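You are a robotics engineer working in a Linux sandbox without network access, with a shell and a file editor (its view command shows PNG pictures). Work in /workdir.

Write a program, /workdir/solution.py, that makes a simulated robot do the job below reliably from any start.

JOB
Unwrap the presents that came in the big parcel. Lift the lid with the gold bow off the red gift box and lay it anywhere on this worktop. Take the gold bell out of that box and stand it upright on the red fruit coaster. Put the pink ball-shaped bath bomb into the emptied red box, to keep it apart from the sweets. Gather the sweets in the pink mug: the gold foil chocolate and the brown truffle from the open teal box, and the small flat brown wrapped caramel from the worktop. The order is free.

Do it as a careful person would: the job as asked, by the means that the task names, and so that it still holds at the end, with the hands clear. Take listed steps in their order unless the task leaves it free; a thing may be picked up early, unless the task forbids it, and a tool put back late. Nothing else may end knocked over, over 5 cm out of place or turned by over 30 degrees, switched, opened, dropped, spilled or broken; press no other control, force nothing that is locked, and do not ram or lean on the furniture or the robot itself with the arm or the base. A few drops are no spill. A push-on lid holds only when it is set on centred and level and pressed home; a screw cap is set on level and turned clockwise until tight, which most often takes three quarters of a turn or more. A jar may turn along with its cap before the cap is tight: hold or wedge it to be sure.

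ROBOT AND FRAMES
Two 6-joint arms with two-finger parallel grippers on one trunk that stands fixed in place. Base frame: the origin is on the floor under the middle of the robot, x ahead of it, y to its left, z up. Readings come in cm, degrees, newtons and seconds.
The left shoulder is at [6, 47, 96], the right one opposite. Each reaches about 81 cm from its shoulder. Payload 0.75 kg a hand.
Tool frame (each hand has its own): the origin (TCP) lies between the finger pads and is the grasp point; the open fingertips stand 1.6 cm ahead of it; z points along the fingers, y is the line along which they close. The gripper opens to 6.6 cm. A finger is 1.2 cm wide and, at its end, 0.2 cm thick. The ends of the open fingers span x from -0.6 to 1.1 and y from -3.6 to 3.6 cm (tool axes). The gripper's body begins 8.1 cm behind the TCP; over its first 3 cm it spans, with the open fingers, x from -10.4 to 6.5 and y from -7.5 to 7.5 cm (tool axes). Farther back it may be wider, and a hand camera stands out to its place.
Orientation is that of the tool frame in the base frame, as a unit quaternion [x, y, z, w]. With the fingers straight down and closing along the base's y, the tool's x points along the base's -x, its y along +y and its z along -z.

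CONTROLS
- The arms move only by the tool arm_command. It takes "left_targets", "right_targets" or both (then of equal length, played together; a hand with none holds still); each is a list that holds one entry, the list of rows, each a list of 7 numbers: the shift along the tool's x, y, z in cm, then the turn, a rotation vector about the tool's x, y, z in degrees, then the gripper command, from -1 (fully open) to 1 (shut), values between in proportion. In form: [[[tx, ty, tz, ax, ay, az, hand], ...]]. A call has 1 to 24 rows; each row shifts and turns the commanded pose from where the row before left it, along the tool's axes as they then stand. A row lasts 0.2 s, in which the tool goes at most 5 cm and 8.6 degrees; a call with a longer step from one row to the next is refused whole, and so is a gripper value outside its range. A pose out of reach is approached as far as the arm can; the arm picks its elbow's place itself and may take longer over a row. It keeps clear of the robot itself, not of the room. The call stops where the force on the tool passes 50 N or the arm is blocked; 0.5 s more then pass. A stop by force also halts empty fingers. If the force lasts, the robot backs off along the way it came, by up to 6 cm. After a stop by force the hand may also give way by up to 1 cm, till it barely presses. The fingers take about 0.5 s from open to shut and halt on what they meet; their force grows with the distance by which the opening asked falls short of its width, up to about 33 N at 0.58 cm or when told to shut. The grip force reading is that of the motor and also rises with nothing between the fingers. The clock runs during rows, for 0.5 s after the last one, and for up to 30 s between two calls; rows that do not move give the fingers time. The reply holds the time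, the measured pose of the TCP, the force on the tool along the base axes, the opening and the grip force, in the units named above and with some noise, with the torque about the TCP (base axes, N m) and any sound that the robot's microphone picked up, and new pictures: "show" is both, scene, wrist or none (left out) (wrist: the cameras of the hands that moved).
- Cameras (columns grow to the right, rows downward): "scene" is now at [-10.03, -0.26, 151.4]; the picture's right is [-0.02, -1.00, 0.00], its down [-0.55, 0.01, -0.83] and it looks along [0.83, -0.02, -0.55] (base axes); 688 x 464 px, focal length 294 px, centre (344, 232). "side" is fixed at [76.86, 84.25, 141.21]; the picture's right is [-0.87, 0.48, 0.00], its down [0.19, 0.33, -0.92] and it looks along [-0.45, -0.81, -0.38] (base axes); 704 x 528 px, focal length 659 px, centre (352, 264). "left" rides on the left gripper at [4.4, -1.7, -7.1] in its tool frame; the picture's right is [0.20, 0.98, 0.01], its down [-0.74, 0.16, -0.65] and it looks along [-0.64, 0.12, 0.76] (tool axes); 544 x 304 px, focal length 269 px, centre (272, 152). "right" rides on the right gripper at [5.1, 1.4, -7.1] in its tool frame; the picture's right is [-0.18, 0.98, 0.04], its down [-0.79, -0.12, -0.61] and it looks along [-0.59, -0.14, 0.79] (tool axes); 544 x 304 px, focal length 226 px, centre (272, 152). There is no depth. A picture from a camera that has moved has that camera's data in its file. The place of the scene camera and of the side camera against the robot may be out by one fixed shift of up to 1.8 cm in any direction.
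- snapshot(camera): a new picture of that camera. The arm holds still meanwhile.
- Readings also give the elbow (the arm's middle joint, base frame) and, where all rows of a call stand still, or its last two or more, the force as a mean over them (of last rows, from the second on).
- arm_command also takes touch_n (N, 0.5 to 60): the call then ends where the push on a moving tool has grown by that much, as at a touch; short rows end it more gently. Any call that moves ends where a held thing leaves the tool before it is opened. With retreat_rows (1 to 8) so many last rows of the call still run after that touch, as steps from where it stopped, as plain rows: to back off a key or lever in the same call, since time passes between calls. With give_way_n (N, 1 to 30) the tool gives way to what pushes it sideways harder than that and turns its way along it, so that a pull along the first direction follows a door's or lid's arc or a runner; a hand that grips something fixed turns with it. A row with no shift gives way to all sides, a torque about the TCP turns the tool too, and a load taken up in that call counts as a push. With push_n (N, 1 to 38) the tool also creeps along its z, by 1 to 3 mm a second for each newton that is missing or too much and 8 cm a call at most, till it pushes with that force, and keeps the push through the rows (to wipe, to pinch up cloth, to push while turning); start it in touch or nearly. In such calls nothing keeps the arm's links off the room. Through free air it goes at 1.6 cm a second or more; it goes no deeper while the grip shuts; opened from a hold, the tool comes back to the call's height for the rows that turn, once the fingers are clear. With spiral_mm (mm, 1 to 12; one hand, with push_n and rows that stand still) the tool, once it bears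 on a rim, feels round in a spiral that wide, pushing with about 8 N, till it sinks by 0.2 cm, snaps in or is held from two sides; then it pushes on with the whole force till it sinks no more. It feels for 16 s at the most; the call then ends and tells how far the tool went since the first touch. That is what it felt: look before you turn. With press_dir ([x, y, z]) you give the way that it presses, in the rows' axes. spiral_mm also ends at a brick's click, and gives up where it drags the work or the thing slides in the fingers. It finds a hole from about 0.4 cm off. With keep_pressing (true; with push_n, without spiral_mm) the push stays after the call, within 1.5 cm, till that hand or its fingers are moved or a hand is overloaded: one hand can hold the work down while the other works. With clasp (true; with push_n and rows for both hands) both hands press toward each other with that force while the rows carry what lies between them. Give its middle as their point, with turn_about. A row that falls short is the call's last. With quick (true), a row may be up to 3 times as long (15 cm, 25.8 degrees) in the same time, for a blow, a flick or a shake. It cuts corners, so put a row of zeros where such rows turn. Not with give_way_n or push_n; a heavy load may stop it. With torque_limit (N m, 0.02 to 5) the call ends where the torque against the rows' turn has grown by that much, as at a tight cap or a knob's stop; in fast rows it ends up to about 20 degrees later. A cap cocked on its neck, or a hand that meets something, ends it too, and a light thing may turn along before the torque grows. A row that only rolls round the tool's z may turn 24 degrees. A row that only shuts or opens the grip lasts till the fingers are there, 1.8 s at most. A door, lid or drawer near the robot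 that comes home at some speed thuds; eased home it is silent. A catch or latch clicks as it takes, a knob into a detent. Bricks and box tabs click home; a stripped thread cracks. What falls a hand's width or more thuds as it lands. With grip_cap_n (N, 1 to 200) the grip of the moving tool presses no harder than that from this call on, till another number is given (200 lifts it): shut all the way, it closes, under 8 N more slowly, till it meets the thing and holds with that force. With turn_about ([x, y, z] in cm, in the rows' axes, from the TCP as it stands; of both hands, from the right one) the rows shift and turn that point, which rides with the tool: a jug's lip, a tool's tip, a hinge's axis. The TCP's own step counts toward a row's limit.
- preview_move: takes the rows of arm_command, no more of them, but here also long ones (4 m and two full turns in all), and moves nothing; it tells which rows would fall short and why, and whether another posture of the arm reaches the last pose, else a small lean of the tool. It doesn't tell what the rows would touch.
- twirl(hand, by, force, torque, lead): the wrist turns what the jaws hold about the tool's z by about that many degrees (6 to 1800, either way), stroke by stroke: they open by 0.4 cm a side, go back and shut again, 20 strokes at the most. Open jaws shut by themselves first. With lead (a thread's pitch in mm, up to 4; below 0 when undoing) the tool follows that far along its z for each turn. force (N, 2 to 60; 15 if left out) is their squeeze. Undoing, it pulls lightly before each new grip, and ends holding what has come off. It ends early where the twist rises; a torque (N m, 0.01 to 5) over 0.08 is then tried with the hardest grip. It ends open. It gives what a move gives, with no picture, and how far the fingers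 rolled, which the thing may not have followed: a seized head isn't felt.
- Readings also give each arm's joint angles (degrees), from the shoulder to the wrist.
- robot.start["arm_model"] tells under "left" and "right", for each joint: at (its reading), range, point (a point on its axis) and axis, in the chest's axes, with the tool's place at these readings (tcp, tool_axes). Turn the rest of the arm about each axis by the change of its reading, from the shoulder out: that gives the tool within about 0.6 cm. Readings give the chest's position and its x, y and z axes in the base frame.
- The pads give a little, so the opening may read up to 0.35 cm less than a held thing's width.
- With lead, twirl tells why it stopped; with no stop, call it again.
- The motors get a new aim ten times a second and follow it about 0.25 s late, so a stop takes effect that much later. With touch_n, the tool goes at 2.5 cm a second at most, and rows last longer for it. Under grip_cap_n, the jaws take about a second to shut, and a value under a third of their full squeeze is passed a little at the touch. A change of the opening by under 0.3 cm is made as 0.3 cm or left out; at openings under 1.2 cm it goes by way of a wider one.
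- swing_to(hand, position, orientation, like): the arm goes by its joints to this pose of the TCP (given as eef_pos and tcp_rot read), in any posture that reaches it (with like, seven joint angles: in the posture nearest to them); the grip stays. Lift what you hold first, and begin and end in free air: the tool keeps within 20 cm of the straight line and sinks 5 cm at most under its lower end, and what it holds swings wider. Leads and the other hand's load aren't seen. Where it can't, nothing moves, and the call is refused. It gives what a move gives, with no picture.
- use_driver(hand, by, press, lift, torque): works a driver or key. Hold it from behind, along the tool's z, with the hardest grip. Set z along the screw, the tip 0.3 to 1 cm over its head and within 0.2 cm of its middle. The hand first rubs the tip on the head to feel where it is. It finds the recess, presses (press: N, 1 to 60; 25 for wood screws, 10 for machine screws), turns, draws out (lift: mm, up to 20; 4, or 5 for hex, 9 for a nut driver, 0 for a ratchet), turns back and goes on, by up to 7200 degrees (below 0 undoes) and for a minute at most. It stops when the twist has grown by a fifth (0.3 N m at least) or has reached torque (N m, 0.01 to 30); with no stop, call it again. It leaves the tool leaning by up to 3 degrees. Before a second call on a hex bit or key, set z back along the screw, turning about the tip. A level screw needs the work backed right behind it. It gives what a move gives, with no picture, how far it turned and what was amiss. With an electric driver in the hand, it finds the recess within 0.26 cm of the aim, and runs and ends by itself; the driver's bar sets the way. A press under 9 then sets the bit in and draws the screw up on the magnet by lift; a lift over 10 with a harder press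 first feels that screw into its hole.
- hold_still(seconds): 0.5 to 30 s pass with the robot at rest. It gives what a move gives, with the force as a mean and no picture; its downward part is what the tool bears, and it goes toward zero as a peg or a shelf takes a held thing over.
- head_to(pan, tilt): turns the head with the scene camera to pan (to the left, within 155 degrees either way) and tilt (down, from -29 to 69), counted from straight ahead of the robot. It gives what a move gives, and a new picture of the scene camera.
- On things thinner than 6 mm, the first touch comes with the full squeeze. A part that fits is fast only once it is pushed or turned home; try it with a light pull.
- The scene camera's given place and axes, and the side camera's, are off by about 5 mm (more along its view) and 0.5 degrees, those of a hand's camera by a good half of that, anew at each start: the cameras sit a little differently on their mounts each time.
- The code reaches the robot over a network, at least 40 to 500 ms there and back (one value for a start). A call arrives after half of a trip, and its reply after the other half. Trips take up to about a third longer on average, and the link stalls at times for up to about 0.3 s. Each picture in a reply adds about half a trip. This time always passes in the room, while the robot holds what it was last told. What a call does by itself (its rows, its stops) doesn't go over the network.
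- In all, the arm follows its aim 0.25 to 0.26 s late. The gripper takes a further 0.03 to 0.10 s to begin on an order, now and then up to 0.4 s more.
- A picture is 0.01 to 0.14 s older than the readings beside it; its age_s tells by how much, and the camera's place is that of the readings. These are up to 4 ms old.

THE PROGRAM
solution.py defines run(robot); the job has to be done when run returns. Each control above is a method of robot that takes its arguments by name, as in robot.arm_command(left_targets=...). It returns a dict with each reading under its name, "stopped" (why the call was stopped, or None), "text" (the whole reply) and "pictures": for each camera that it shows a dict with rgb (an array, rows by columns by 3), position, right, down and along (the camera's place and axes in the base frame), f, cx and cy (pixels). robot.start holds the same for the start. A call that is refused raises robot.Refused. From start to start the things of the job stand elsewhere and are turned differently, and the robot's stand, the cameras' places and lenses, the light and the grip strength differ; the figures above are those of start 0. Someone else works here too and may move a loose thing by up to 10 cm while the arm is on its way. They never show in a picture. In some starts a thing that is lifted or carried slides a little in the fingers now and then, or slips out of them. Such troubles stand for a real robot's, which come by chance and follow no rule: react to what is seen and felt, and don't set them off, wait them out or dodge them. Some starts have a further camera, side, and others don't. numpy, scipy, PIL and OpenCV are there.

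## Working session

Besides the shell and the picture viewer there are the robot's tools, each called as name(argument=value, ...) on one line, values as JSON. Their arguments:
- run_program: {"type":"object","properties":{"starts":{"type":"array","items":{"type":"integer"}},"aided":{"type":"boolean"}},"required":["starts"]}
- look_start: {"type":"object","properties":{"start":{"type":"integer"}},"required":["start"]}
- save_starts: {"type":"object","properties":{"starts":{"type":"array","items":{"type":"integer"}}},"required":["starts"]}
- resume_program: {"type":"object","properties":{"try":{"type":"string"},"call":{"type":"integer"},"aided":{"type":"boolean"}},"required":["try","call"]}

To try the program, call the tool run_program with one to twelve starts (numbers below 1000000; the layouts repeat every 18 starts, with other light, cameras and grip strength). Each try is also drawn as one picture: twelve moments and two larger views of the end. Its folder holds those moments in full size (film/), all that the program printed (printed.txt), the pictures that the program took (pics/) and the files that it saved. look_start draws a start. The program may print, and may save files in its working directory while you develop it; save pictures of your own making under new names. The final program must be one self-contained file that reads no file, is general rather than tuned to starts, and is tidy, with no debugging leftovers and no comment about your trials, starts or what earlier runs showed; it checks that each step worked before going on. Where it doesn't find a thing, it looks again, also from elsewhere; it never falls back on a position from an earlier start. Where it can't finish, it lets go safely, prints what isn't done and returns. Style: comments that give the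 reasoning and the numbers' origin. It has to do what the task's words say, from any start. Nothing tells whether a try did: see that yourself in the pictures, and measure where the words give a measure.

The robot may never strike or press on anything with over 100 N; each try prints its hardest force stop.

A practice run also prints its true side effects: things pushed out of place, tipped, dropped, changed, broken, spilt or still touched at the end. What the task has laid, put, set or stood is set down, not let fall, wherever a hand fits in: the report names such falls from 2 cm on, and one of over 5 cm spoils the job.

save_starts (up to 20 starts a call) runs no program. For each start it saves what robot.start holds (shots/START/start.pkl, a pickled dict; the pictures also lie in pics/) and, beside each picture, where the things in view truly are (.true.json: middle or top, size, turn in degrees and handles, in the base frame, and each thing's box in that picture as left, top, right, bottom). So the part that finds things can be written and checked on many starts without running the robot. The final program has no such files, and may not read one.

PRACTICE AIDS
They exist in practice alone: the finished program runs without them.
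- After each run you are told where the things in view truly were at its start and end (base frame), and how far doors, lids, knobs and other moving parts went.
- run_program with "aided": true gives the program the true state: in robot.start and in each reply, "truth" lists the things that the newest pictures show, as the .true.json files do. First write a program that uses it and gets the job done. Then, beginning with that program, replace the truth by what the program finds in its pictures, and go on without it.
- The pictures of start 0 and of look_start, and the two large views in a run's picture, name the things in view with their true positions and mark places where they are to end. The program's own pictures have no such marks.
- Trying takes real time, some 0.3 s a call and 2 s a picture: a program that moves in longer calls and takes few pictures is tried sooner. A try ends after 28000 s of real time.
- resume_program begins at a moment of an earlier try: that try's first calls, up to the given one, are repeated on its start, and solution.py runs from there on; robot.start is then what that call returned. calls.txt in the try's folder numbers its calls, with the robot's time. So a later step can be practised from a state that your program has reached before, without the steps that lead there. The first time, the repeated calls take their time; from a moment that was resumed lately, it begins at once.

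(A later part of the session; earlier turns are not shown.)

```bash
cd /workdir && cat src/c_vision.py
```

```text
# ------------------------------------------------------------------------------ estimation, vision

class Belief:
    """A Gaussian over named groups of unknowns."""

    def __init__(self):
        self.mean, self.cov, self.slots = np.zeros(0), np.zeros((0, 0)), {}

    def __getitem__(self, name):
        return self.mean[self.slots[name]]

    def set(self, name, mean, spread):
        """Add a group, or start it afresh."""
        if name not in self.slots:
            self.slots[name] = len(self.mean) + np.arange(len(mean))
            self.mean, self.cov = np.pad(self.mean, (0, len(mean))), np.pad(self.cov, (0, len(mean)))
        at = self.slots[name]
        self.mean[at] = mean
        self.cov[at, :] = self.cov[:, at] = 0
        self.loosen(name, spread)

    def loosen(self, name, spread):
        at = self.slots[name]
        self.cov[at, at] += np.square(spread)

    def spread(self, name):
        return np.sqrt(np.diag(self.cov)[self.slots[name]])

    def pick(self, name):
        return np.eye(len(self.mean))[self.slots[name]]

    def condition(self, h, change, cov):
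        """Take in that the quantities h @ mean have changed by so much and now have this covariance."""
        prior = h @ self.cov @ h.T
        gain = np.linalg.solve(prior, h @ self.cov).T
        self.mean = self.mean + gain @ change
        self.cov = self.cov - gain @ (prior - cov) @ gain.T
        self.cov = (self.cov + self.cov.T) / 2


def robust_fit(residuals, u, prior_info, noise, cutoff):
    """Gauss-Newton from u, with a prior about zero and Cauchy weights. Gives u and its covariance."""
    for _ in range(4):
        r = residuals(u)
        jacobian = np.stack([(residuals(u + 1e-3 * step) - r) / 1e-3 for step in np.eye(len(u))], 1)
        weights = 1 / (1 + (r / cutoff) ** 2) / noise ** 2
        cov = np.linalg.inv(prior_info + jacobian.T @ (jacobian * weights[:, None]))
        u = u - cov @ (prior_info @ u + jacobian.T @ (weights * r))
    return u, cov


def sample(image, uv):
    """The image at the pixels uv (any leading shape); 0 outside it."""
    flat = uv.reshape(-1, 2).astype(np.float32)
    rows = np.pad(flat, ((0, 256 - len(flat) % 256), (0, 0))).reshape(-1, 256, 2)
    values = cv2.remap(image.astype(np.float32, copy=False), rows, None, cv2.INTER_LINEAR)
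    return values.reshape(-1, *image.shape[2:])[:len(flat)].reshape(uv.shape[:-1] + image.shape[2:])


def blurred(image, sigma):
    return cv2.GaussianBlur(image.astype(np.float32), (0, 0), sigma)


def disc(radius):
    return cv2.getStructuringElement(cv2.MORPH_ELLIPSE, (2 * int(radius) + 1,) * 2)


def grown(mask, radius):
    return cv2.dilate(mask.astype(np.uint8), disc(radius)) > 0


def closed(mask, radius):
    return cv2.morphologyEx(mask.astype(np.uint8), cv2.MORPH_CLOSE, disc(radius)) > 0


def plugged(mask, area):
    """The mask without its holes of up to that many pixels."""
    holes = ndimage.label(~mask)[0]
    return mask | (np.bincount(holes.ravel()) < area)[holes]


def filled(shape, polygons, origin=(0, 0)):
    mask = np.zeros(shape, np.uint8)
    for polygon in polygons:
        cv2.fillConvexPoly(mask, np.round((polygon - origin) * 4).astype(np.int32), 1, shift=2)
    return mask > 0


def hull(uv):
    return cv2.convexHull(uv.astype(np.float32), returnPoints=False)[:, 0]


def outline_points(parts, project):
    """Points of the parts that lie on their common outline, their pixels and the outward normals."""
    pixels = [project(part) for part in parts]
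    rings = [hull(uv) for uv in pixels]
    points, normals = [], []
    for k, (part, uv, ring) in enumerate(zip(parts, pixels, rings)):
        after = np.roll(ring, -1)
        sides = uv[after] - uv[ring]
        marks = np.r_[0, np.cumsum(length(sides))]
        at = np.interp(np.arange(0.5, 96) / 96 * marks[-1], marks, np.arange(len(marks)))
        i, t = at.astype(int), (at % 1)[:, None]
        normal = sides[i, ::-1] * [1, -1] / length(sides[i])[:, None]
        normal *= np.sign(np.sum(normal * (uv[ring[i]] - uv.mean(0)), 1))[:, None]
        point = part[ring[i]] * (1 - t) + part[after[i]] * t
        others = [pixels[j][rings[j]].astype(np.float32) for j in range(len(parts)) if j != k]
        outer = [all(cv2.pointPolygonTest(other, tuple(map(float, p)), False) < 0 for other in others)
                 for p in project(point)]
        points.append(point[outer])
        normals.append(normal[outer])
    points = np.vstack(points)
    return points, project(points), np.vstack(normals)


class View:
    """One picture, with what is needed to tell where its camera truly was."""

    def __init__(self, camera, picture, belief, arms):
        self.camera, self.belief, self.f = camera, belief, picture["f"]
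        self.rgb = np.ascontiguousarray(picture["rgb"])
        self.shape = self.rgb.shape[:2]
        self.centre = np.array([picture["cx"], picture["cy"]]) - 0.5
        u, _, vt = np.linalg.svd(np.stack([picture["right"], picture["down"], picture["along"]], 1))
        self.given = np.array(picture["position"], float), u @ vt
        self.postures = {side: (arm.motors, arm.gap, arm.load) for side, arm in arms.items()}
        if camera in arms:
            arm = arms[camera]
            self.given = arm.read_axes.T @ (self.given[0] - arm.read_p), arm.read_axes.T @ self.given[1]
        self.smooth = blurred(self.rgb, 0.8)
        self.masks = {}
        self.glimpses = {}  # where things seem to be that were sought here
        self.refresh()

    def mount(self, calibration):
        """The camera's place and axes on what carries it."""
        return self.given[0] + calibration[-6:-3], self.given[1] @ rotation(calibration[-3:])

    def pose_for(self, calibration):
        position, axes = self.mount(calibration)
        if self.camera in self.postures:
            q = self.postures[self.camera][0]
            p, tool, _ = forward(self.camera, q + joint_error(self.camera, q, calibration))
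            position, axes = p + tool @ position, tool @ axes
        wobble = self.belief["wobble"]
        return position + wobble[:3], rotation(wobble[3:]) @ axes

    def refresh(self):
        self.position, self.axes = self.pose_for(self.belief[self.camera])

    def pose_jacobian(self):
        """How the camera's shift and turn depend on all the unknowns."""
        calibration = self.belief[self.camera]
        poses = [self.pose_for(calibration + 0.01 * step) for step in np.eye(len(calibration))]
        shifts = np.array([p - self.position for p, _ in poses])
        turns = rotation_vector(np.array([axes @ self.axes.T for _, axes in poses]))
        return np.hstack([shifts, turns]).T / 0.01 @ self.belief.pick(self.camera) + self.belief.pick("wobble")

    def depth(self, points):
        return (points - self.position) @ self.axes[:, 2]

    def project(self, points, pose=None):
        position, axes = pose or (self.position, self.axes)
        d = (points - position) @ axes
        return np.clip(d[..., :2] / np.maximum(d[..., 2:], 0.2) * self.f + self.centre, -2e4, 2e4)

    def on_level(self, uv, z):
        """Where the rays of these pixels meet the height z."""
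        rays = (uv - self.centre) / self.f @ self.axes[:, :2].T + self.axes[:, 2]
        return self.position + rays * ((z - self.position[2]) / np.minimum(rays[..., 2:], -1e-3))

    def polygon(self, points):
        """The outline of a convex part, cut off just before the lens."""
        d = self.depth(points) - 0.4
        if d.min() < 0:
            a, b = grid(np.flatnonzero(d > 0), np.flatnonzero(d < 0))
            cuts = points[a] + (points[b] - points[a]) * (d[a] / (d[a] - d[b]))[:, None]
            points = np.vstack([points[d > 0], cuts])
        uv = self.project(points)
        return uv[hull(uv)]

    def cover(self, parts):
        return filled(self.shape, [self.polygon(part) for part in parts if self.depth(part).max() > 0.5])

    def robot_cover(self):
        """The pixels that the robot's own arms and their loads hide."""
        parts = []
        for side, (q, gap, load) in self.postures.items():
            p, tool, elbow = forward(side, q + joint_error(side, q, self.belief[side]))
            parts += [p + part @ tool.T for part in hand_parts(gap) + (load.parts if load else [])]
            if side != self.camera:
                joint = square(7.0, -3.5, 3.5)
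                parts += [np.vstack([joint + elbow, joint + end]) for end in (SHOULDER[side], p - HAND * tool[:, 2])]
        return grown(self.cover(parts), 4)

    def balance(self, cast):
        """Colours as log ratios to the worktop's, which takes out the light and the camera's cast."""
        logs = np.log(self.smooth + 3) - cast
        self.redness, self.blueness = logs[..., 0] - logs[..., 1], logs[..., 2] - logs[..., 1]
        self.light = logs.mean(2)

    def mask(self, colour):
        if colour not in self.masks:
            self.masks[colour] = self.classify(colour)
        return self.masks[colour]

    def classify(self, colour):
        """The bounds lie midway between the clusters that these goods form in such log ratios."""
        a, b = self.redness, self.blueness
        if colour == "red":
            return closed((a > 0.45) & (b < 0.62 * a), 1)
        if colour == "gold":
            return (b < -0.22) & (a < 0.35) & (self.light > 0.2)
        if colour == "red with gold":
            return closed(self.mask("red") | self.mask("gold") & closed(self.mask("red"), 14), 2)
        if colour == "green or blue":
            return (a < -0.05) & (np.hypot(a, b) > 0.2)
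        if colour == "teal":
            return plugged((a < -0.28) & (b > -0.35) & (b < 0.5), 6000)
        if colour == "foil":
            # It mirrors the teal box as green, but never shows blue.
            behind = np.median(b[self.mask("teal")]) if self.mask("teal").any() else 0.1
            return grown(plugged(closed(blurred(b, 1) < min(-0.15, behind - 0.24), 3), 600), 1)
        if colour in ("cocoa", "cocoa on teal"):
            least = 0.1 if colour == "cocoa" else -0.27
            return grown(plugged(blurred(a, 1.5) > least, 600), 2)
        if colour == "pink":
            return (a > 0.15) & (a < 0.75) & (b > a - 0.75) & (a + b > 0.22)
        if colour == "rosy":
            return a + b > 0.1
        if colour == "pale":
            return (b > 0.04) & np.where(self.light > 0.65, a < 0.45, (a + b > 0.17) & (a < 0.3) & (self.light > -0.2))
        if colour == "colourful":
            return closed(np.hypot(a, b) > 0.33, 2)
        if colour == "brass or wood":
            return plugged((a > 0.05) & (a < 0.65) & (b < -0.06) & (a - b > 0.26), 400)
        if colour == "brownish":
            return a - b > 0.15
        if colour == "dull":
            return (np.hypot(a, b) < 0.65) & (self.light < 0.75)
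        if colour == "bare":
            return self.bare()
        return self.mottled()

    def bare(self):
        """Even patches that are largely of the worktop's colour, which takes in its shadows and glare."""
        light = blurred(self.light, 1)
        tint = np.hypot(blurred(self.redness, 2), blurred(self.blueness, 2))
        edges = np.hypot(*np.gradient(light)) > 0.07
        patches = ndimage.label(~grown(self.mask("mottled") | edges, 1) & self.clear & (tint < 0.4))[0].ravel()
        sizes = np.bincount(patches)
        typical = np.bincount(patches, ((tint < 0.17) & (np.abs(light + 0.1) < 0.55)).ravel())
        good = (typical > 0.25 * sizes) & (sizes > 150)
        return closed((good[patches] & (patches > 0)).reshape(self.shape), 2)

    def mottled(self):
        """Where light and tint vary within 4 cm far more than on the worktop, as on crumpled foil."""
        scale = np.clip(self.f / (self.position[2] - self.belief["worktop"][0]), 4, 22)
        values = np.dstack([60 * self.light, 150 * self.redness, 150 * self.blueness])
        values = np.clip(128 + values, 0, 255).astype(np.uint8)
        level = cv2.medianBlur(values, 2 * int(1.9 * scale) + 1)
        # The camera's own grain counts for more in the dark.
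        grain = cv2.absdiff(values, level) * np.exp(0.5 * np.clip((level[..., :1] - 128.0) / 60, -2, 0.7))
        plain = self.clear & (np.hypot(self.redness, self.blueness) < 0.2) & (np.abs(self.light) < 0.7)
        grain /= 0.5 + (np.median(blurred(grain, 0.2 * scale)[plain], 0) if plain.sum() > 500 else 2.5)
        busy = np.minimum(grain[..., 0], 3) + np.minimum(length(grain[..., 1:]) / 1.5, 3)
        busy = plugged(closed(blurred(busy, 0.2 * scale) > 3.3, 0.4 * scale), 6 * scale ** 2)
        return ~grown(~busy, 0.2 * scale + 0.5) | (np.hypot(self.redness, self.blueness) > 0.5)

    def mask_edges(self, mask, uv, normals, reach):
        """How far along each normal the mask ends; nan where it does not."""
        t = np.arange(-reach - 1.5, reach + 1.6, 0.5)
        inside = sample(mask, uv[:, None] + t[:, None] * normals[:, None]) > 0.5
        ends = inside[:, 3:-3] & ~inside[:, 4:-2] & inside[:, :-6] & ~inside[:, 6:]
        t = t[3:-3] + 0.25
        return np.where(ends.any(1), t[np.where(ends, np.abs(t), np.inf).argmin(1)], np.nan)

    def contrast_edges(self, uv, normals):
        """How far along each normal the colour changes fastest, close by; nan where it is even."""
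        t = np.arange(-3.5, 3.6, 0.25)
        colours = sample(self.smooth, uv[:, None] + t[:, None] * normals[:, None])
        change, t = length(colours[:, 4:] - colours[:, :-4]), t[2:-2]
        crest = np.maximum(change - 0.8 * change.max(1, keepdims=True), 0) + 1e-9
        clear = (change.max(1) > 3) & (np.abs(t[change.argmax(1)]) < 2.6)
        return np.where(clear, crest @ t / crest.sum(1), np.nan)


class Sighting:
    """How well a thing in a given state explains the pixels of its colour in a view."""

    def __init__(self, view, kind, state, worktop, evidence):
        self.state, self.score, self.fill, self.seen = state, -1.0, 0.0, 0.0
        parts = [placed(part, state, worktop) for part in kind.parts]
        if min(view.depth(part).min() for part in parts) < 2:
            return
        polygons = [view.polygon(part) for part in parts]
        corners = np.vstack(polygons)
        area = cv2.contourArea(corners[hull(corners)].astype(np.float32))
        rim = int(np.clip(0.1 * np.sqrt(area), 2, 8))
        x0, y0 = np.clip(corners.min(0) - rim - 1, 0, view.shape[::-1]).astype(int)
        x1, y1 = np.clip(corners.max(0) + rim + 2, 0, view.shape[::-1]).astype(int)
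        if x1 <= x0 or y1 <= y0:
            return
        mask, known = (pixels[y0:y1, x0:x1] for pixels in evidence)
        body = filled(mask.shape, polygons, (x0, y0))
        around = (cv2.dilate(body.astype(np.uint8), np.ones((2 * rim + 1,) * 2, np.uint8)) > 0) & ~body
        self.seen = min(np.count_nonzero(body & known) / area, 1)
        if kind.hollow is not None:
            mouth = view.polygon(placed(kind.hollow, state, worktop))
            body &= ~filled(mask.shape, [mouth], (x0, y0))
            area = max(area - cv2.contourArea(mouth.astype(np.float32)), 0.1 * area)
        shown, hits = np.count_nonzero(body & known), np.count_nonzero(body & known & mask)
        self.fill, spill = hits / max(shown, 1), np.count_nonzero(around & known & mask)
        self.score = (1.6 * hits - 0.6 * shown - (0.18 if kind.ragged else 0.27) * np.sqrt(area) / rim * spill) / area
        for part, colour, least in kind.marks:
            spot = filled(mask.shape, [view.polygon(placed(part, state, worktop))], (x0, y0)) & known
            share = np.count_nonzero(spot & view.mask(colour)[y0:y1, x0:x1]) / max(spot.sum(), 1)
            self.score -= 0.8 * max(1 - share / least, 0) * self.seen * spot.any()
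```

```bash
cd /workdir && cat src/d_world.py
```

```text
# ----------------------------------------------------------------------------------------- world

# The part of the room that the arms can reach, as a grid of 1 cm.
CELLS = np.stack(np.meshgrid(np.arange(10.0, 90.0), np.arange(-100.0, 100.0), indexing="ij"), -1)
REACHABLE = np.any([length(CELLS - shoulder[:2]) < 81 for shoulder in SHOULDER.values()], 0)
TALLEST = 25  # kitchen clutter is no taller than a litre carton


def cell_values(table, places):
    """A table over CELLS, read at these places."""
    return sample(table, (places[..., :2] - CELLS[0, 0])[..., ::-1])


class Clutter:
    """All that is not part of the job: space is taken unless views see bare worktop through it."""

    def __init__(self):
        self.voxels = block(CELLS[:, 0, 0], CELLS[0, :, 1], np.arange(TALLEST)).reshape(*CELLS.shape[:2], -1, 3)
        self.votes = np.zeros(self.voxels.shape[:3] + (2,), np.float32)
        self.free = np.zeros(CELLS.shape[:2], bool)
        self.set_heights(np.full(CELLS.shape[:2], TALLEST) * (CELLS[..., 0] > 25))

    def vote(self, view, known, worktop):
        bare = view.mask("bare")
        self.votes += sample(np.dstack([known & bare, known & ~bare]), view.project(self.voxels + worktop * UP))

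    def rebuild(self, explained):
        """Turn the votes into heights, leaving out the cells that the job's own things explain."""
        bare, taken = np.moveaxis(self.votes, 3, 0)
        ground = ndimage.median_filter(bare[..., 0] > 0.4 * taken[..., 0], 3)
        on_worktop = CELLS[..., 0] > self.front_edge(ground)
        self.free = ground & on_worktop
        heights = np.cumprod(bare <= 0.4 * taken, 2).sum(2) * (taken[..., 0] > 0.5) * on_worktop * ~explained
        self.set_heights(ndimage.grey_opening(heights, 3))

    @staticmethod
    def front_edge(ground):
        """For each y, the x of the line with most bare cells behind it and fewest before it."""
        xs, slopes = grid(np.arange(15, 36, 0.5), np.linspace(-0.2, 0.2, 41))
        ys = CELLS[0, :, 1]
        lines = np.stack(np.broadcast_arrays(xs[:, None] + slopes[:, None] * ys, ys), -1)
        step = sum(np.sign(d) * cell_values(ground, lines + [d, 0]).sum(1) for d in (-2, -1, 1, 2))
        return lines[step.argmax(), :, 0]

    def set_heights(self, heights):
        self.heights = heights
        solid = np.arange(TALLEST + 8) < heights[..., None]
        self.field = ndimage.distance_transform_edt(~solid) - ndimage.distance_transform_edt(solid) - 0.5

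    def distance(self, points, worktop):
        index = np.rint(points - [*CELLS[0, 0], worktop]).astype(int)
        return self.field[tuple(np.moveaxis(np.clip(index, 0, np.array(self.field.shape) - 1), -1, 0))]


class World:
    """What is known about the worktop, and the looking that keeps it true."""

    def __init__(self, robot):
        self.robot, self.belief = robot, Belief()
        # Spreads: joint offsets and sag that give the stated 2 to 6 degrees; the stated mounts.
        for side in SHOULDER:
            self.belief.set(side, np.zeros(16), [1.2, 1.2, 1.2, 3, 2.5, 3, 0.7, 0.7, 1, 1] + [0.35] * 6)
        self.belief.set("scene", np.zeros(6), [1.0] * 3 + [0.5] * 3)
        self.belief.set("wobble", np.zeros(6), np.ones(6))
        # A kitchen worktop is some 90 cm high; the pictures tell the rest.
        self.belief.set("worktop", [91.0], [2.0])
        self.arms = {side: Arm(robot, side, self.belief) for side in SHOULDER}
        self.standing = set()  # the things whose places are known
        self.casts, self.clutter = {}, Clutter()

    @property
    def worktop(self):
        return self.belief["worktop"][0]

    def at(self, name, point=(0, 0, 0)):
        return placed(np.asarray(point, float), self.belief[name], self.worktop)

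    def middle(self, name):
        return self.at(name, KINDS[name].middle)

    def parts(self, name):
        return [self.at(name, part) for part in KINDS[name].parts + KINDS[name].extras]

    def put(self, name, state, spread):
        """Note that a thing now stands about there, to within spread cm."""
        kind = KINDS[name]
        self.belief.set(name, state, [spread, spread, 0.05, 20 if kind.period else 0.01] + [kind.size_spread] * 2)
        self.standing.add(name)

    def nudge(self, vessel):
        """Note that the fingers may have brushed this vessel."""
        if vessel:
            self.belief.loosen(vessel, [0.4, 0.4, 0, 3 if KINDS[vessel].period else 0, 0, 0])

    def picture(self, camera):
        return View(camera, self.robot.snapshot(camera=camera)["pictures"][camera], self.belief, self.arms)

    def learn_cast(self, views):
        """The worktop's colour in one camera: most of the darker pixels at its level show it."""
        logs = []
        for view in views:
            uv = view.project(np.c_[CELLS[18:60, 40:160].reshape(-1, 2), np.full(42 * 120, self.worktop)])
            logs.append(np.log(sample(view.smooth, uv)[sample(~view.robot_cover(), uv) > 0.99] + 3))
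        logs = np.vstack(logs)
        logs = logs[np.hypot(logs[:, 0] - logs[:, 1], logs[:, 2] - logs[:, 1]) < 0.75]
        light = logs.mean(1)
        logs = logs[light < np.percentile(light, 20) + 0.7]
        self.casts[views[0].camera] = np.median(logs - logs.mean(1, keepdims=True), 0) + np.median(logs.mean(1))

    def learn_mount(self, views):
        """Where a hand's camera sits, from the fingertips, which stay sharp in a mean of its views."""
        view, side = views[0], views[0].camera
        image = blurred(np.mean([v.rgb.max(2) for v in views], 0), 1)
        tips = [finger_slice(0, view.postures[side][1], sign) for sign in (-1, 1)]
        h = self.belief.pick(side)[-6:]
        info, u = np.linalg.inv(h @ self.belief.cov @ h.T), np.zeros(6)

        def project(points, change):
            return view.project(points, view.mount(self.belief[side][-6:] + change))

        for reach in (25, 18, 10, 6, 3):
            points, uv, normals = outline_points(tips, lambda p: project(p, u))
            near_tip = points[:, 2] > -0.6
            points, uv, normals = points[near_tip], uv[near_tip], normals[near_tip]
            t = np.arange(-reach - 1, reach + 1.1, 0.25)
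            shades = np.log(sample(image, uv[:, None] + t[:, None] * normals[:, None]) + 10)
            edges = uv + t[4:-4][(shades[:, 8:] - shades[:, :-8]).argmax(1), None] * normals
            u, cov = robust_fit(lambda c: np.sum((project(points, c) - edges) * normals, 1), u, info,
                                2.5, reach / 4)
        self.belief.condition(h, u, cov)

    def enter(self, view):
        """Make a view ready for fitting. Play in the joints gives each one a small error of its own."""
        self.belief.set("wobble", np.zeros(6), [0.02] * 6 if view.camera == "scene" else [0.1] * 3 + [0.25] * 3)
        view.refresh()
        view.balance(self.casts[view.camera])
        view.clear = ~view.robot_cover()
        return view

    def vessel_of(self, name):
        """The vessel within whose walls the thing lies, or None."""
        for vessel in self.standing if name in self.standing else ():
            kind = KINDS[vessel]
            offset = (self.at(name) - self.at(vessel)) @ turn(UP, self.belief[vessel][3])
            if kind.wall and KINDS[name].small and np.abs(offset[:2]).max() < kind.high[0]:
                return vessel
        return None

    def kind(self, name):
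        return BOXED_KINDS[name] if name in BOXED_KINDS and self.vessel_of(name) else KINDS[name]

    def evidence(self, view, name):
        """The pixels of a thing's colour, and those that can tell at all: not taken by something else."""
        known, vessel, colour = view.clear, self.vessel_of(name), self.kind(name).colour
        # What stands behind a thing matters only if it can show and be taken for its colour.
        unmistakable = name in self.standing and (vessel or colour in ("teal", "pink", "pale"))
        for other in self.standing - {name}:
            parts = self.parts(other)
            if other == vessel:
                rim = parts[0][parts[0][:, 2] > parts[0][:, 2].max() - 0.01]
                known = known & view.cover([rim + 0.08 * (rim.mean(0) - rim)])
            elif self.vessel_of(other) == name or (name, other) == ("bell", "coaster"):
                continue
            elif (not unmistakable or vessel and self.vessel_of(other) == vessel
                  or length((self.at(other) - view.position)[:2]) < length((self.at(name) - view.position)[:2])):
                known = known & ~grown(view.cover(parts), 3)
        return view.mask(colour), known

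    def climb(self, view, name, state, evidence, step):
        """Shift and turn the thing, in ever smaller steps, to where it best covers its colour."""
        kind = self.kind(name)
        best = Sighting(view, kind, state, self.worktop, evidence)
        moves = np.eye(6)[[0, 1, 3] if kind.period else [0, 1]] * [1, 1, 1, 9, 1, 1]
        while step > 0.1 and best.seen > 0.1:
            tries = [Sighting(view, kind, best.state + sign * step * move, self.worktop, evidence)
                     for move in moves for sign in (-1, 1)]
            better = max(tries, key=lambda s: s.score)
            if better.score > best.score + 1e-3:
                best = better
            else:
                step /= 2
        return best

    def search(self, view, name, state, within):
        """Sightings within that distance of the state's place, the best first."""
        kind, evidence = self.kind(name), self.evidence(view, name)
        corners = square(2 * np.sqrt(kind.high[0] * kind.high[1]), kind.low[2], kind.high[2])
        places = np.dstack([CELLS, np.full(CELLS.shape[:2], self.worktop + state[2])])[:, :, None] + corners
        uv = view.project(places)
        centre, half = (uv.max(2) + uv.min(2)) / 2, (uv.max(2) - uv.min(2)) / 2 + 1
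        sums = cv2.integral((evidence[0] & evidence[1]).astype(np.uint8))

        def count(scale):
            (x0, y0), (x1, y1) = (np.moveaxis(np.clip(centre + s * half, 0, view.shape[::-1]).astype(int), 2, 0)
                                  for s in (-scale, scale))
            return (sums[y1, x1] - sums[y0, x1] - sums[y1, x0] + sums[y0, x0]) / (4 * half.prod(2))

        # A first guess from boxes: full of the colour inside, free of it around.
        guess = count(0.6) / 0.36 - (count(1.3) - count(0.95))
        guess[(view.depth(places).min(2) < 3) | (length(CELLS - state[:2]) > within) | ~REACHABLE] = 0
        peaks = np.argwhere((guess == ndimage.maximum_filter(guess, 3 if kind.high[0] < 2 else 5)) & (guess > 0.2))
        found = []
        for ij in sorted(map(tuple, peaks), key=lambda ij: -guess[ij])[:10 if kind.ragged else 5]:
            turned = [Sighting(view, kind, np.r_[CELLS[ij], state[2], state[3] + yaw, state[4:]], self.worktop,
                               evidence) for yaw in np.arange(-kind.period / 2, kind.period / 2 + 1, 22.5)]
            found.append(self.climb(view, name, max(turned, key=lambda s: s.score).state, evidence,
                                    max(kind.high[0] / 3, 0.5)))
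        return sorted(found, key=lambda s: -s.score)

    def measure(self, view, name, state, evidence):
        """Fit the thing's outline to the view, together with the camera's pose.

        Gives how surprising the result is (a chi square, infinite if it does not fit) and the update.
        """
        kind, belief, worktop = self.kind(name), self.belief, self.worktop
        believed, (mask, known) = belief[name], evidence
        h = np.vstack([view.pose_jacobian(), belief.pick(name)])
        h[8] += belief.pick("worktop")[0]
        # The last unknown is by how many pixels blur lets the outline look too large.
        info = np.diag(np.r_[np.zeros(12), 1 / (3.0 if kind.ragged else 0.4) ** 2])
        info[:12, :12] = np.linalg.inv(h @ belief.cov @ h.T)
        u = np.r_[np.zeros(6), state - believed, 0]
        pixels_per_cm = view.f / view.depth(placed(kind.middle, state, worktop))

        def project(points, u):
            pose = view.position + u[:3], rotation(u[3:6]) @ view.axes
            return view.project(placed(points, believed + u[6:12], worktop), pose)

        for reach in (3 + 0.5 * pixels_per_cm, 2 + 0.2 * pixels_per_cm, 0, 0):
            points, uv, normals = outline_points(kind.parts, lambda p: project(p, u))
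            if reach or kind.ragged:
                offsets = view.mask_edges(mask, uv, normals, reach or 2 + 0.4 * pixels_per_cm)
            else:
                offsets = view.contrast_edges(uv, normals)
            edges = uv + np.nan_to_num(offsets)[:, None] * normals
            good = ~np.isnan(offsets) & (sample(known, edges + 3 * normals) > 0.99) & (sample(known, edges) > 0.99)
            if good.sum() < 16:
                return np.inf, None
            points, edges, normals = points[good], edges[good], normals[good]
            # Errors run alike along an edge: a whole outline counts as 8 readings of 0.4 px and 0.5 mm.
            noise = np.hypot(0.4, (0.25 if kind.ragged else 0.05) * pixels_per_cm) * np.sqrt(len(uv) / 8)
            u, cov = robust_fit(lambda u: np.sum((project(points, u) - edges) * normals, 1) + u[12], u, info,
                                noise, max(3 if kind.ragged else 0.8, reach / 3))
        misses = np.abs(np.sum((project(points, u) - edges) * normals, 1) + u[12])
        fitting = np.median(misses) < 1 + (0.3 if kind.ragged else 0.06) * pixels_per_cm
        return u @ info @ u if fitting else np.inf, (h, u[:12], cov[:12, :12])

    def track(self, view, name, within=0.0):
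        """Update a thing from a view, searching up to that far if it has moved. True if it was measured."""
        kind, evidence, belief = self.kind(name), self.evidence(view, name), self.belief
        sighting = self.climb(view, name, belief[name], evidence, max(kind.high[0] / 4, 0.4))
        if within and sighting.score < 0.5:
            best = max([sighting] + self.search(view, name, belief[name], within), key=lambda s: s.score)
            if best.score > 0.2:
                view.glimpses[name] = placed(kind.middle, best.state, self.worktop)
            if best.score > 0.45:
                sighting = best
        # A glimpse of a part may refine a known place, but not settle an unknown one.
        if sighting.fill < 0.6 or sighting.score < (0.2 if belief.spread(name)[0] < 1.2 else 0.45):
            return False
        before = belief.mean, belief.cov
        for moved in (False, True) if sighting.score > 0.45 else (False,):
            if moved:
                self.put(name, sighting.state, 5.0)
            surprise, update = self.measure(view, name, sighting.state, evidence)
            if surprise < 20:
                belief.condition(*update)
                view.refresh()
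                if Sighting(view, kind, belief[name], self.worktop, evidence).fill > sighting.fill - 0.25:
                    return True
            belief.mean, belief.cov = before[0].copy(), before[1].copy()
            view.refresh()
        return False

    def gone(self, view, name):
        """Whether the view shows the thing's place, and the thing is not there."""
        sighting = Sighting(view, self.kind(name), self.belief[name], self.worktop, self.evidence(view, name))
        return sighting.seen > 0.3 and sighting.fill < 0.35

    def update(self, view, sought=(), within=14.0):
        """Track all things in a view, vessels before their contents. Gives the names of those seen."""
        self.enter(view)
        seen = set()
        for name in [name for name in KINDS if name in self.standing]:
            if max(self.kind(name).high[1], 1.2) * view.f < (6 if name in sought else 7.5) * view.depth(self.middle(name)):
                continue  # too few pixels across to be measured
            contents, before = [n for n in self.standing if self.vessel_of(n) == name], self.belief[name]
            if self.track(view, name, within * (name in sought)):
                seen.add(name)
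            moved = self.belief[name] - before
            for inside in contents if length(moved[:2]) > 1.5 else ():
                self.put(inside, self.belief[inside] + moved * [1, 1, 0, 0, 0, 0], 2.0)
        things = view.cover([part for name in self.standing for part in self.parts(name)])
        self.clutter.vote(view, view.clear & ~grown(things, 4), self.worktop)
        return seen

    def candidates(self, views, name, near=(0, 0), within=np.inf):
        """States in which the thing may stand on the worktop; first the one on which most views agree."""
        self.standing.discard(name)
        start = np.r_[near[:2], 0, 0, 1, 1.0]
        found = [s for view in views for s in self.search(self.enter(view), name, start, within)[:2]]
        found = sorted((s for s in found if s.score > 0.35), key=lambda s: -s.score)
        places = [s for i, s in enumerate(found) if all(length(s.state[:2] - t.state[:2]) > 3 for t in found[:i])]
        votes = np.zeros(len(places))
        for view in views:
            evidence = self.evidence(view, name)
            for i, place in enumerate(places):
                s = self.climb(view, name, place.state, evidence, 1.0)
                votes[i] += (max(s.score, 0) if length(s.state[:2] - place.state[:2]) < 5 else 0) - 0.3 * s.seen
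        return [places[i].state for i in np.argsort(-votes) if votes[i] > 0.25]

    def orient(self, views, name):
        """Outlines do not tell how the lid's flat ribbon and the mug's handle lie; their colours do."""
        if name == "mug":
            points, colour, turns = block((6.9,), (0,), (4.5, 5.5, 6.5)), "pink", np.arange(0, 360, 10)
        elif name in ("gift", "lid"):
            points, colour, turns = block((0,), (-6, -5, -4, 4, 5, 6), KINDS[name].high[2:]), "gold", np.array([0, 90])
        else:
            return
        votes = np.zeros(len(turns))
        for view in views:
            known = view.clear & ~(view.cover(self.parts(name)[:1]) & (name == "mug"))
            uv = view.project(self.at(name, points @ turn(UP, -turns)))
            votes += sample(known * (view.mask(colour) - 0.4), uv).sum(1)
        self.belief.mean[self.belief.slots[name][3]] += turns[votes.argmax()]

    def distance(self, name, points, hollow=False):
        """From the points to a thing, taken as solid down to the worktop, or to its walls alone."""
        kind, state = KINDS[name], self.belief[name]
        local, distances = (points - self.at(name)) @ turn(UP, state[3]), []
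        for part in kind.parts + kind.extras:
            low, high = part.min(0) * state[[4, 4, 5]], part.max(0) * state[[4, 4, 5]]
            if kind.period or part is MUG_HANDLE:
                beside = np.maximum(*(np.maximum(low[i] - local[..., i], local[..., i] - high[i]) for i in (0, 1)))
            else:
                beside = np.hypot(local[..., 0], local[..., 1]) - high[0]
            if hollow and part is kind.parts[0]:
                # Thickened outward, so that an edge cannot cross the wall between two of its points.
                beside = np.maximum(-beside - kind.wall, beside - 0.7)
            above = local[..., 2] - high[2]
            distances.append(np.where((beside > 0) & (above > 0), np.hypot(beside, above), np.maximum(beside, above)))
        return np.min(distances, 0)

    def footprints(self, margin, ignore=None):
        cells = np.dstack([CELLS, np.full(CELLS.shape[:2], self.worktop)])
        return np.any([self.distance(name, cells) < margin for name in self.standing - {ignore}], 0)

    def remap(self):
        self.clutter.rebuild(self.footprints(1.5))

    def free_radius(self, ignore=None):
        """For each cell, how far around it the worktop is known to be bare."""
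        return ndimage.distance_transform_edt(self.clutter.free & ~self.footprints(1.0, ignore)) - 0.5

    def clearances(self, arm, q, gap, load=None, ignore=None, vessel=None):
        """For each posture, the room between the arm and each obstacle: clutter, worktop, things."""
        p, tool, elbow = forward(arm.side, q)
        spheres = hand_spheres(gap, arm.lens)
        if load:
            spheres = np.vstack([spheres, np.pad(load.points, ((0, 0), (0, 1)))])
        wrist = p - HAND * tool[..., 2]
        links = np.stack([wrist + t * (elbow - wrist) for t in np.linspace(0, 1, 6)], 1)
        points = np.concatenate([p[:, None] + spheres[:, :3] @ np.swapaxes(tool, 1, 2), links], 1)
        radii = np.r_[spheres[:, 3], np.full(6, 4.0)]
        rooms = [(self.clutter.distance(points, self.worktop) - radii).min(1),
                 (points[..., 2] - radii)[:, radii > 0].min(1) - self.worktop]
        for name in self.standing - {ignore}:
            near = length(points - self.middle(name)) < length(KINDS[name].high) + 5 + radii
            distances = np.full(near.shape, 9.0)
            distances[near] = self.distance(name, points[near], name == vessel)
            rooms.append((distances - radii).min(1))
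        return np.array(rooms)
```

```bash
cd /workdir && cat dev/rec.py dev/load.py dev/mont.py dev/mask.py dev/reg.py; ls runs | tail -30; ls runs/015_start5 | head -80 | tr '\n' ' '
```

```text
# ---- development only: recorder
import pickle as _pk, time as _t, traceback as _tb, copy as _cp
np.set_printoptions(precision=2,suppress=True,linewidth=220)
_out=open('out.txt','w'); _vf=open('views.pkl','wb'); _D=dict(n=0,T={},calls=0,clock=0,F=0)
def dbg(*a): _out.write(f"{_D['calls']:3} "+' '.join(f'{x:.2f}' if isinstance(x,float) else str(x) for x in a)+'\n'); _out.flush()
_print=print
def print(*a): _print(*a); dbg('PRINT',*a)
_NAMES={'fruit coaster':'coaster','chocolate truffle':'truffle','wrapped caramel':'caramel','bell ornament':'bell','box lid':'lid','bath bomb':'bath bomb','foil chocolate':'foil chocolate'}
class _Robot:
    def __init__(s,r):
        s.r=r; s.start=dict(r.start)
        if 'STATE' in globals(): s.start['pictures']={c:dict(position=[0,0,0]) for c in('left','right')}
    def __getattr__(s,n):
        def f(**k):
            r=getattr(s.r,n)(**k); _D['calls']+=1; _D['clock']=r.get('clock',_D['clock']); _D['last']=r
            if r.get('pictures'):
                _D['T']={}
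                for t in r.get('truth') or []:
                    if 'size' not in t: continue
                    nm=_NAMES.get(t['name']); c=np.array(t['centre'])
                    if t['name']=='gift box': nm='teal box' if t['size'][0]<11.5 else 'red box'
                    if t['name']=='mug' and t['size'][0]<11.9: nm='mug'; c=c-turn(UP,t['yaw'])@[1.9,0,0]
                    if nm: _D['T'][nm]=np.r_[c[:2],t['foot_top_z'][0],t['yaw'],t['tilt']]
            if r.get('stopped'): dbg('STOPPED',r['stopped'])
            for l in r['text'].split('\n'):
                if 'sound' in l or 'heard' in l: dbg('SOUND',l)
            return r
        return f
def _draw(W,v,seen,k=2):
    im=cv2.resize(v.rgb[...,::-1],None,fx=k,fy=k,interpolation=cv2.INTER_CUBIC)
    for n in W.standing:
        for p in W.parts(n):
            if v.depth(p).min()>1: cv2.polylines(im,[(((v.polygon(p)+.5)*k-.5)*16).astype(np.int32)],True,(0,255,0) if n in seen else (0,200,255),1,shift=4)
    cs,_=cv2.findContours((~v.clear).astype(np.uint8),cv2.RETR_LIST,cv2.CHAIN_APPROX_SIMPLE); cv2.drawContours(im,[c*k for c in cs],-1,(255,0,0),1)
    return im if v.camera=='scene' else im[::-1,::-1]
def _wrap(cls,name):
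    def deco(f):
        o=getattr(cls,name); setattr(cls,name,lambda *a,**k: f(o,*a,**k))
    return deco
def _save(W,v,tag):
    _pk.dump(dict(n=_D['n'],tag=tag,view={k:getattr(v,k) for k in('camera','f','rgb','shape','centre','given')},postures={s:(q,g,l and l.__dict__) for s,(q,g,l) in v.postures.items()},belief=W.belief.__dict__,standing=W.standing,casts=W.casts,T=v.T,lens={s:a.lens for s,a in W.arms.items()},heights=W.clutter.heights.astype(np.uint8),free=W.clutter.free),_vf); _vf.flush()
@_wrap(View,'__init__')
def _(o,v,*a): o(v,*a); v.T=dict(_D['T'])
@_wrap(World,'measure')
def _(o,W,v,n,*a):
    r=o(W,v,n,*a); _D.setdefault('chi',{}).setdefault(n,[]).append(int(min(r[0],999)) if r[1] else '-'); return r
@_wrap(World,'update')
def _(o,W,v,sought=(),**k):
    _D['n']+=1; _save(W,v,list(sought)); _D['chi']={}; seen=o(W,v,sought,**k)
    e=' '.join(f"{n[:4]}{W.at(n)-v.T[n.replace('gift','red box')][:3]}" for n in set(sought) if n in seen and n.replace('gift','red box') in v.T and len(sought)<3)
    if k.get('within')!=4: dbg(f"view{_D['n']}",v.camera[0],('/'.join(n[:4] for n in dict.fromkeys(sought) if n) if len(sought)<3 else 'all')+':',' '.join((n[:4].upper() if n in seen else n[:4])+','.join(map(str,c)) for n,c in _D['chi'].items()),e)
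    cv2.imwrite(f"v{_D['n']:02}.jpg",_draw(W,v,seen),[1,80]); return seen
@_wrap(World,'candidates')
def _(o,W,vs,n,*a):
    r=o(W,vs,n,*a); dbg('cand',n,*[x[:4] for x in r]); return r
def _plan(pl):
    q=inverse(pl.arm.side,*pl.pose); W=pl.world
    rm=W.clearances(pl.arm,q[None],pl.gap,pl.load,pl.ignore,pl.vessel)[:,0]; nm=['clutter','top']+list(W.standing-{pl.ignore})
    dbg('PLAN',pl.family.__qualname__.split('.')[0],pl.arm.side,pl.choice.round(1),'cost',pl.cost,'p',pl.pose[0].round(1),'q',q.round().astype(int),' '.join(f'{n}:{x:.1f}' for n,x in zip(nm,rm) if x<2.0))
@_wrap(Job,'choose_grip')
def _(o,J,*a): r=o(J,*a); _plan(r); a[1]=='bath bomb' and dbg('  size',J.world.belief[a[1]][4:]*[6.1,5.8]); return r
@_wrap(Job,'destination')
def _(o,J,e,arm,*a):
    r=o(J,e,arm,*a)
    if arm.load: _plan(r[0])
    return r
_ff=open('fric.txt','w')
@_wrap(Arm,'follow')
def _(o,a,*x,**k):
    m=a.motors; o(a,*x,**k); _ff.write(' '.join(f'{v:.3f}' for v in np.r_[a.side=='left',bool(a.load),m,a.motors,a.wanted,inverse(a.side,*a.aim),a.way,_D['last'][a.side+'_force']])+'\n'); _ff.flush()
_L=[]
@_wrap(Arm,'line')
def _(o,a,*x,**k): o(a,*x,**k); _L.append('('+','.join(str(int(round(10*m))) for m in a.miss())+')')
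def _peek(a,tag):
    if PEEK:
        W=_D['W']; v=W.enter(W.picture(a.side)); _D['n']+=1; _save(W,v,tag); cv2.imwrite(f"v{_D['n']:02}.jpg",_draw(W,v,()),[1,80]); dbg(f"view{_D['n']}",tag)
for _n in('approach','touch_down'):
    @_wrap(Arm,_n)
    def _(o,a,p,*x,_n=_n,**k):
        _L.clear(); r=o(a,p,*x,**k); dbg(' ',_n,r,''.join(_L),'off',a.pose[0]-p); return r
@_wrap(Arm,'shut')
def _(o,a,*x): r=o(a,*x); dbg('  shut',a.gap,_D['last'].get(a.side+'_grasp_force')); _peek(a,'shut'); return r
@_wrap(Job,'let_go')
def _(o,J,a,*x): g=a.gap; _peek(a,'letgo'); o(J,a,*x); dbg('  let go',g,a.gap)
@_wrap(Job,'shed')
def _(o,J,*a):
    c=World.climb; S=[]
    def cl(W,v,*x): r=c(W,v,*x); S.append(round(r.score,2)); cv2.imwrite(f'shed{len(S)}.jpg',v.rgb[...,::-1]); return r
    World.climb=cl; _L.clear()
    try: o(J,*a)
    finally: World.climb=c; dbg('  shed',*S,''.join(_L))
@_wrap(World,'__init__')
def _(o,W,*a): o(W,*a); _D['W']=W
import zlib as _z,base64 as _b
def _dump(J,e):
    W=J.world; st=dict(job={k:v for k,v in J.__dict__.items() if k not in('robot','world','arms')},world={k:v for k,v in W.__dict__.items() if k not in('robot','belief','arms','clutter')},belief=W.belief.__dict__,votes=W.clutter.votes.astype(np.float16),arms={s:{k:v for k,v in a.__dict__.items() if k not in('robot','belief','load')} for s,a in W.arms.items()},errand=e.name,calls=_D['calls'])
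    open(f"state_{_D['calls']}_{e.name[:4]}.pkl",'wb').write(_z.compress(_pk.dumps(st)))
@_wrap(Job,'carry_out')
def _(o,J,e,*a):
    if _D.get('skip') and e.name!=_D['skip']: return True
    if e.name in _D.get('leave',()): return True
    _D['skip']=None; _dump(J,e); dbg('ERRAND',e.name); return o(J,e,*a)
@_wrap(Job,'take_stock')
def _(o,J):
    if 'STATE' not in globals(): return o(J)
    st=_pk.loads(_z.decompress(_b.b64decode(STATE))); W=J.world; J.__dict__.update(st['job']); W.__dict__.update(st['world']); W.belief.__dict__.update(st['belief']); W.clutter.votes=st['votes'].astype(np.float32); W.remap()
    for s,a in W.arms.items(): a.__dict__.update(st['arms'][s])
    _D['skip']=st['errand']; _D['calls']=st['calls']; _D['n']=30
_run=run
def run(robot):
    t=_t.process_time()
    try: _run(_Robot(robot))
    except Exception: dbg(_tb.format_exc()); _print(_tb.format_exc()[-150:])
    dbg('END clock',_D['clock'],'cpu',_t.process_time()-t,_D['W'].belief['left'],_D['W'].belief['right'])
import pickle,glob,sys
def views(d):
    f=open(d+'/views.pkl','rb'); o=[]
    while True:
        try: o.append(pickle.load(f))
        except Exception: return o
def src(g,upto='z'):
    for f in sorted(glob.glob('/workdir/src/*.py')):
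        if f.split('/')[-1][0]<=upto: exec(compile(open(f).read(),f,'exec'),g)
def restore(g,d):
    """World and View as they were just before update d"""
    import types,copy,numpy as np
    W=g['World'].__new__(g['World']); W.belief=g['Belief'](); W.belief.__dict__.update(copy.deepcopy(d['belief']))
    W.standing=set(d['standing']); W.casts=d['casts']; W.clutter=g['Clutter'](); W.clutter.set_heights(d['heights'].astype(int)); W.clutter.free=d['free']; W.rejected=[]; W.glimpses={}
    W.arms={}
    v=g['View'].__new__(g['View']); v.__dict__.update(d['view']); v.belief=W.belief; v.postures={}
    for s,(q,gap,l) in d['postures'].items():
        if l: L=g['Load'].__new__(g['Load']); L.__dict__.update(l); l=L
        v.postures[s]=(q,gap,l); a=g['Arm'].__new__(g['Arm']); a.side,a.belief,a.motors,a.gap,a.load,a.lens=s,W.belief,q,gap,l,d['lens'][s]; W.arms[s]=a
    v.smooth=g['blurred'](v.rgb,0.8); v.wobble=np.zeros(6); v.masks={}; v.glimpses={}; v.refresh(); v.T=d['T']; W.enter(v)
    return W,v
import sys,cv2,numpy as np,glob
# usage: mont.py out cols scale files...   (hand pictures are shown turned by 180 degrees)
out,cols,sc=sys.argv[1],int(sys.argv[2]),float(sys.argv[3]); ims=[]
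for f in sys.argv[4:]:
    im=cv2.imread(f)
    if im.shape[:2]==(304,544): im=im[::-1,::-1]
    im=(255*(im/255.)**.8).astype(np.uint8)
    k=min(544*sc/im.shape[1],304*sc/im.shape[0]); im=cv2.resize(im,None,fx=k,fy=k,interpolation=cv2.INTER_AREA if k<1 else cv2.INTER_CUBIC)
    o=np.zeros((int(304*sc)+2,int(544*sc)+2,3),np.uint8); o[:im.shape[0],:im.shape[1]]=im
    p=f.split('/'); cv2.putText(o,(p[1].split('start')[-1]+' ' if len(p)>2 else '')+p[-1][:-4],(3,14),0,.45,(0,255,0),1); ims.append(o)
while len(ims)%cols: ims.append(ims[0]*0)
cv2.imwrite(out,np.vstack([np.hstack(ims[i:i+cols]) for i in range(0,len(ims),cols)]))
# mask.py run:view:name ... -> /tmp/m.png, picture beside its evidence
import sys; sys.path.insert(0,'/workdir/dev')
from load import *
src(globals()); ims=[]; C={}
for a in sys.argv[1:]:
    r,n,name=a.split(':'); name=[k for k in KINDS if k.startswith(name)][0]
    if r not in C: C[r]={d['n']:d for d in views('/workdir/runs/'+r)}
    W,v=restore(globals(),C[r][int(n)]); m,k=W.evidence(v,name)
    s=W.climb(v,name,W.belief[name],(m,k),1.0); print(a,'score %.2f fill %.2f seen %.2f'%(s.score,s.fill,s.seen),(s.state-W.belief[name])[:2].round(1),'spread %.1f'%W.belief.spread(name)[0],'chi',W.measure(v,name,s.state,(m,k))[0])
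    im=np.ascontiguousarray((255*(v.rgb[...,::-1]/255.)**.6).astype(np.uint8)); e=np.dstack([m*255,(m&k)*255,~k*90]).astype(np.uint8)
    for p in W.parts(name):
        for x in(im,e): cv2.polylines(x,[v.polygon(p).round().astype(np.int32)],True,(0,255,0),1)
    c=v.project(W.middle(name)); w=int(np.clip(2.2*np.ptp(np.vstack([v.polygon(p) for p in W.parts(name)]),axis=0).max(),90,400))
    ims.append(np.vstack([cv2.resize(cv2.getRectSubPix(x,(w,w),tuple(map(float,c)))[::-1,::-1],(220,220)) for x in(im,e)]))
cv2.imwrite('/tmp/m.png',np.hstack(ims))
# offline regression: replay each recorded look with the belief it had; list misses and wrong finds
import sys,os; sys.path.insert(0,'/workdir/dev')
from load import *
src(globals()); np.set_printoptions(precision=1,suppress=True,linewidth=200)
exec('def _draw'+open('/workdir/dev/rec.py').read().split('def _draw')[1].split('def _wrap')[0])
os.system('rm -rf /tmp/reg; mkdir -p /tmp/reg'); tot={}
for r in sorted(sum([glob.glob('/workdir/runs/'+a) for a in sys.argv[1:]],[])):
    V=views(r); offs=[]; out=[]
    for d in V[18:]:
        b=d['belief']
        for n,k in(('teal box','teal box'),('gift','red box'),('coaster','coaster')):
            if n in d['standing'] and k in d['T']: offs.append(b['mean'][b['slots'][n]][:2]-d['T'][k][:2])
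    if not offs: continue
    off=np.median(offs,0)
    for d in V:
        if isinstance(d['tag'],str) or not 0<len(d['tag'])<3 or d['n']<=20: continue
        n=d['tag'][0]; k=n.replace('gift','red box')
        if k not in d['T'] or n not in d['standing']: continue
        W,v=restore(globals(),d); e0=length(W.at(n)[:2]-off-d['T'][k][:2]); seen=W.update(v,d['tag']); e1=length(W.at(n)[:2]-off-d['T'][k][:2])
        bad='WRONG' if n in seen and e1>0.6 else ('GONE' if W.gone(v,n) and e0<1 else 'miss') if n not in seen else ''
        if e0>15 and n not in seen: continue
        tot.setdefault(n,[0,0])[0]+=1; tot[n][1]+=bool(bad)
        if bad:
            s=Sighting(v,KINDS[n],W.belief[n],W.worktop,W.evidence(v,n))
            out.append(f"{d['n']}{v.camera[0]}:{n[:4]} {bad} e{e0:.1f}>{e1:.1f} s{s.score:.2f} f{s.fill:.2f}"); im=_draw(W,v,seen).copy()
            os.makedirs(f"/tmp/reg/{r.split('/')[-1]}",exist_ok=True); cv2.imwrite(f"/tmp/reg/{r.split('/')[-1]}/v{d['n']}.jpg",im)
    print(r.split('/')[-1],'; '.join(out[:24]))
print(tot)
007_start1
007_start10
007_start11
007_start12
007_start14
007_start3
007_start5
007_start7
007_start8
008_start0
009_start0
010_start0
010_start1
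011_start1
012_start1
013_start0
013_start1
013_start2
013_start3
013_start5
013_start6
014_start0
015_start0
015_start10
015_start11
015_start2
015_start3
015_start5
015_start6
015_start7
calls.txt film film.png fric.txt out.txt pics printed.txt shed1.jpg shed2.jpg solution.py state_103_cara.pkl state_139_lid.pkl state_205_bell.pkl state_246_bath.pkl state_27_truf.pkl state_66_foil.pkl v01.jpg v02.jpg v03.jpg v04.jpg v05.jpg v06.jpg v07.jpg v08.jpg v09.jpg v10.jpg v11.jpg v12.jpg v13.jpg v14.jpg v15.jpg v16.jpg v17.jpg v18.jpg v19.jpg v20.jpg v21.jpg v22.jpg v23.jpg v24.jpg v25.jpg v26.jpg v27.jpg v28.jpg v29.jpg v30.jpg v31.jpg v32.jpg v33.jpg v34.jpg v35.jpg v36.jpg v37.jpg v38.jpg v39.jpg v40.jpg v41.jpg v42.jpg v43.jpg v44.jpg v45.jpg v46.jpg v47.jpg v48.jpg v49.jpg v50.jpg v51.jpg v52.jpg v53.jpg v54.jpg v55.jpg v56.jpg v57.jpg v58.jpg v59.jpg v60.jpg v61.jpg v62.jpg v63.jpg v64.jpg 
```

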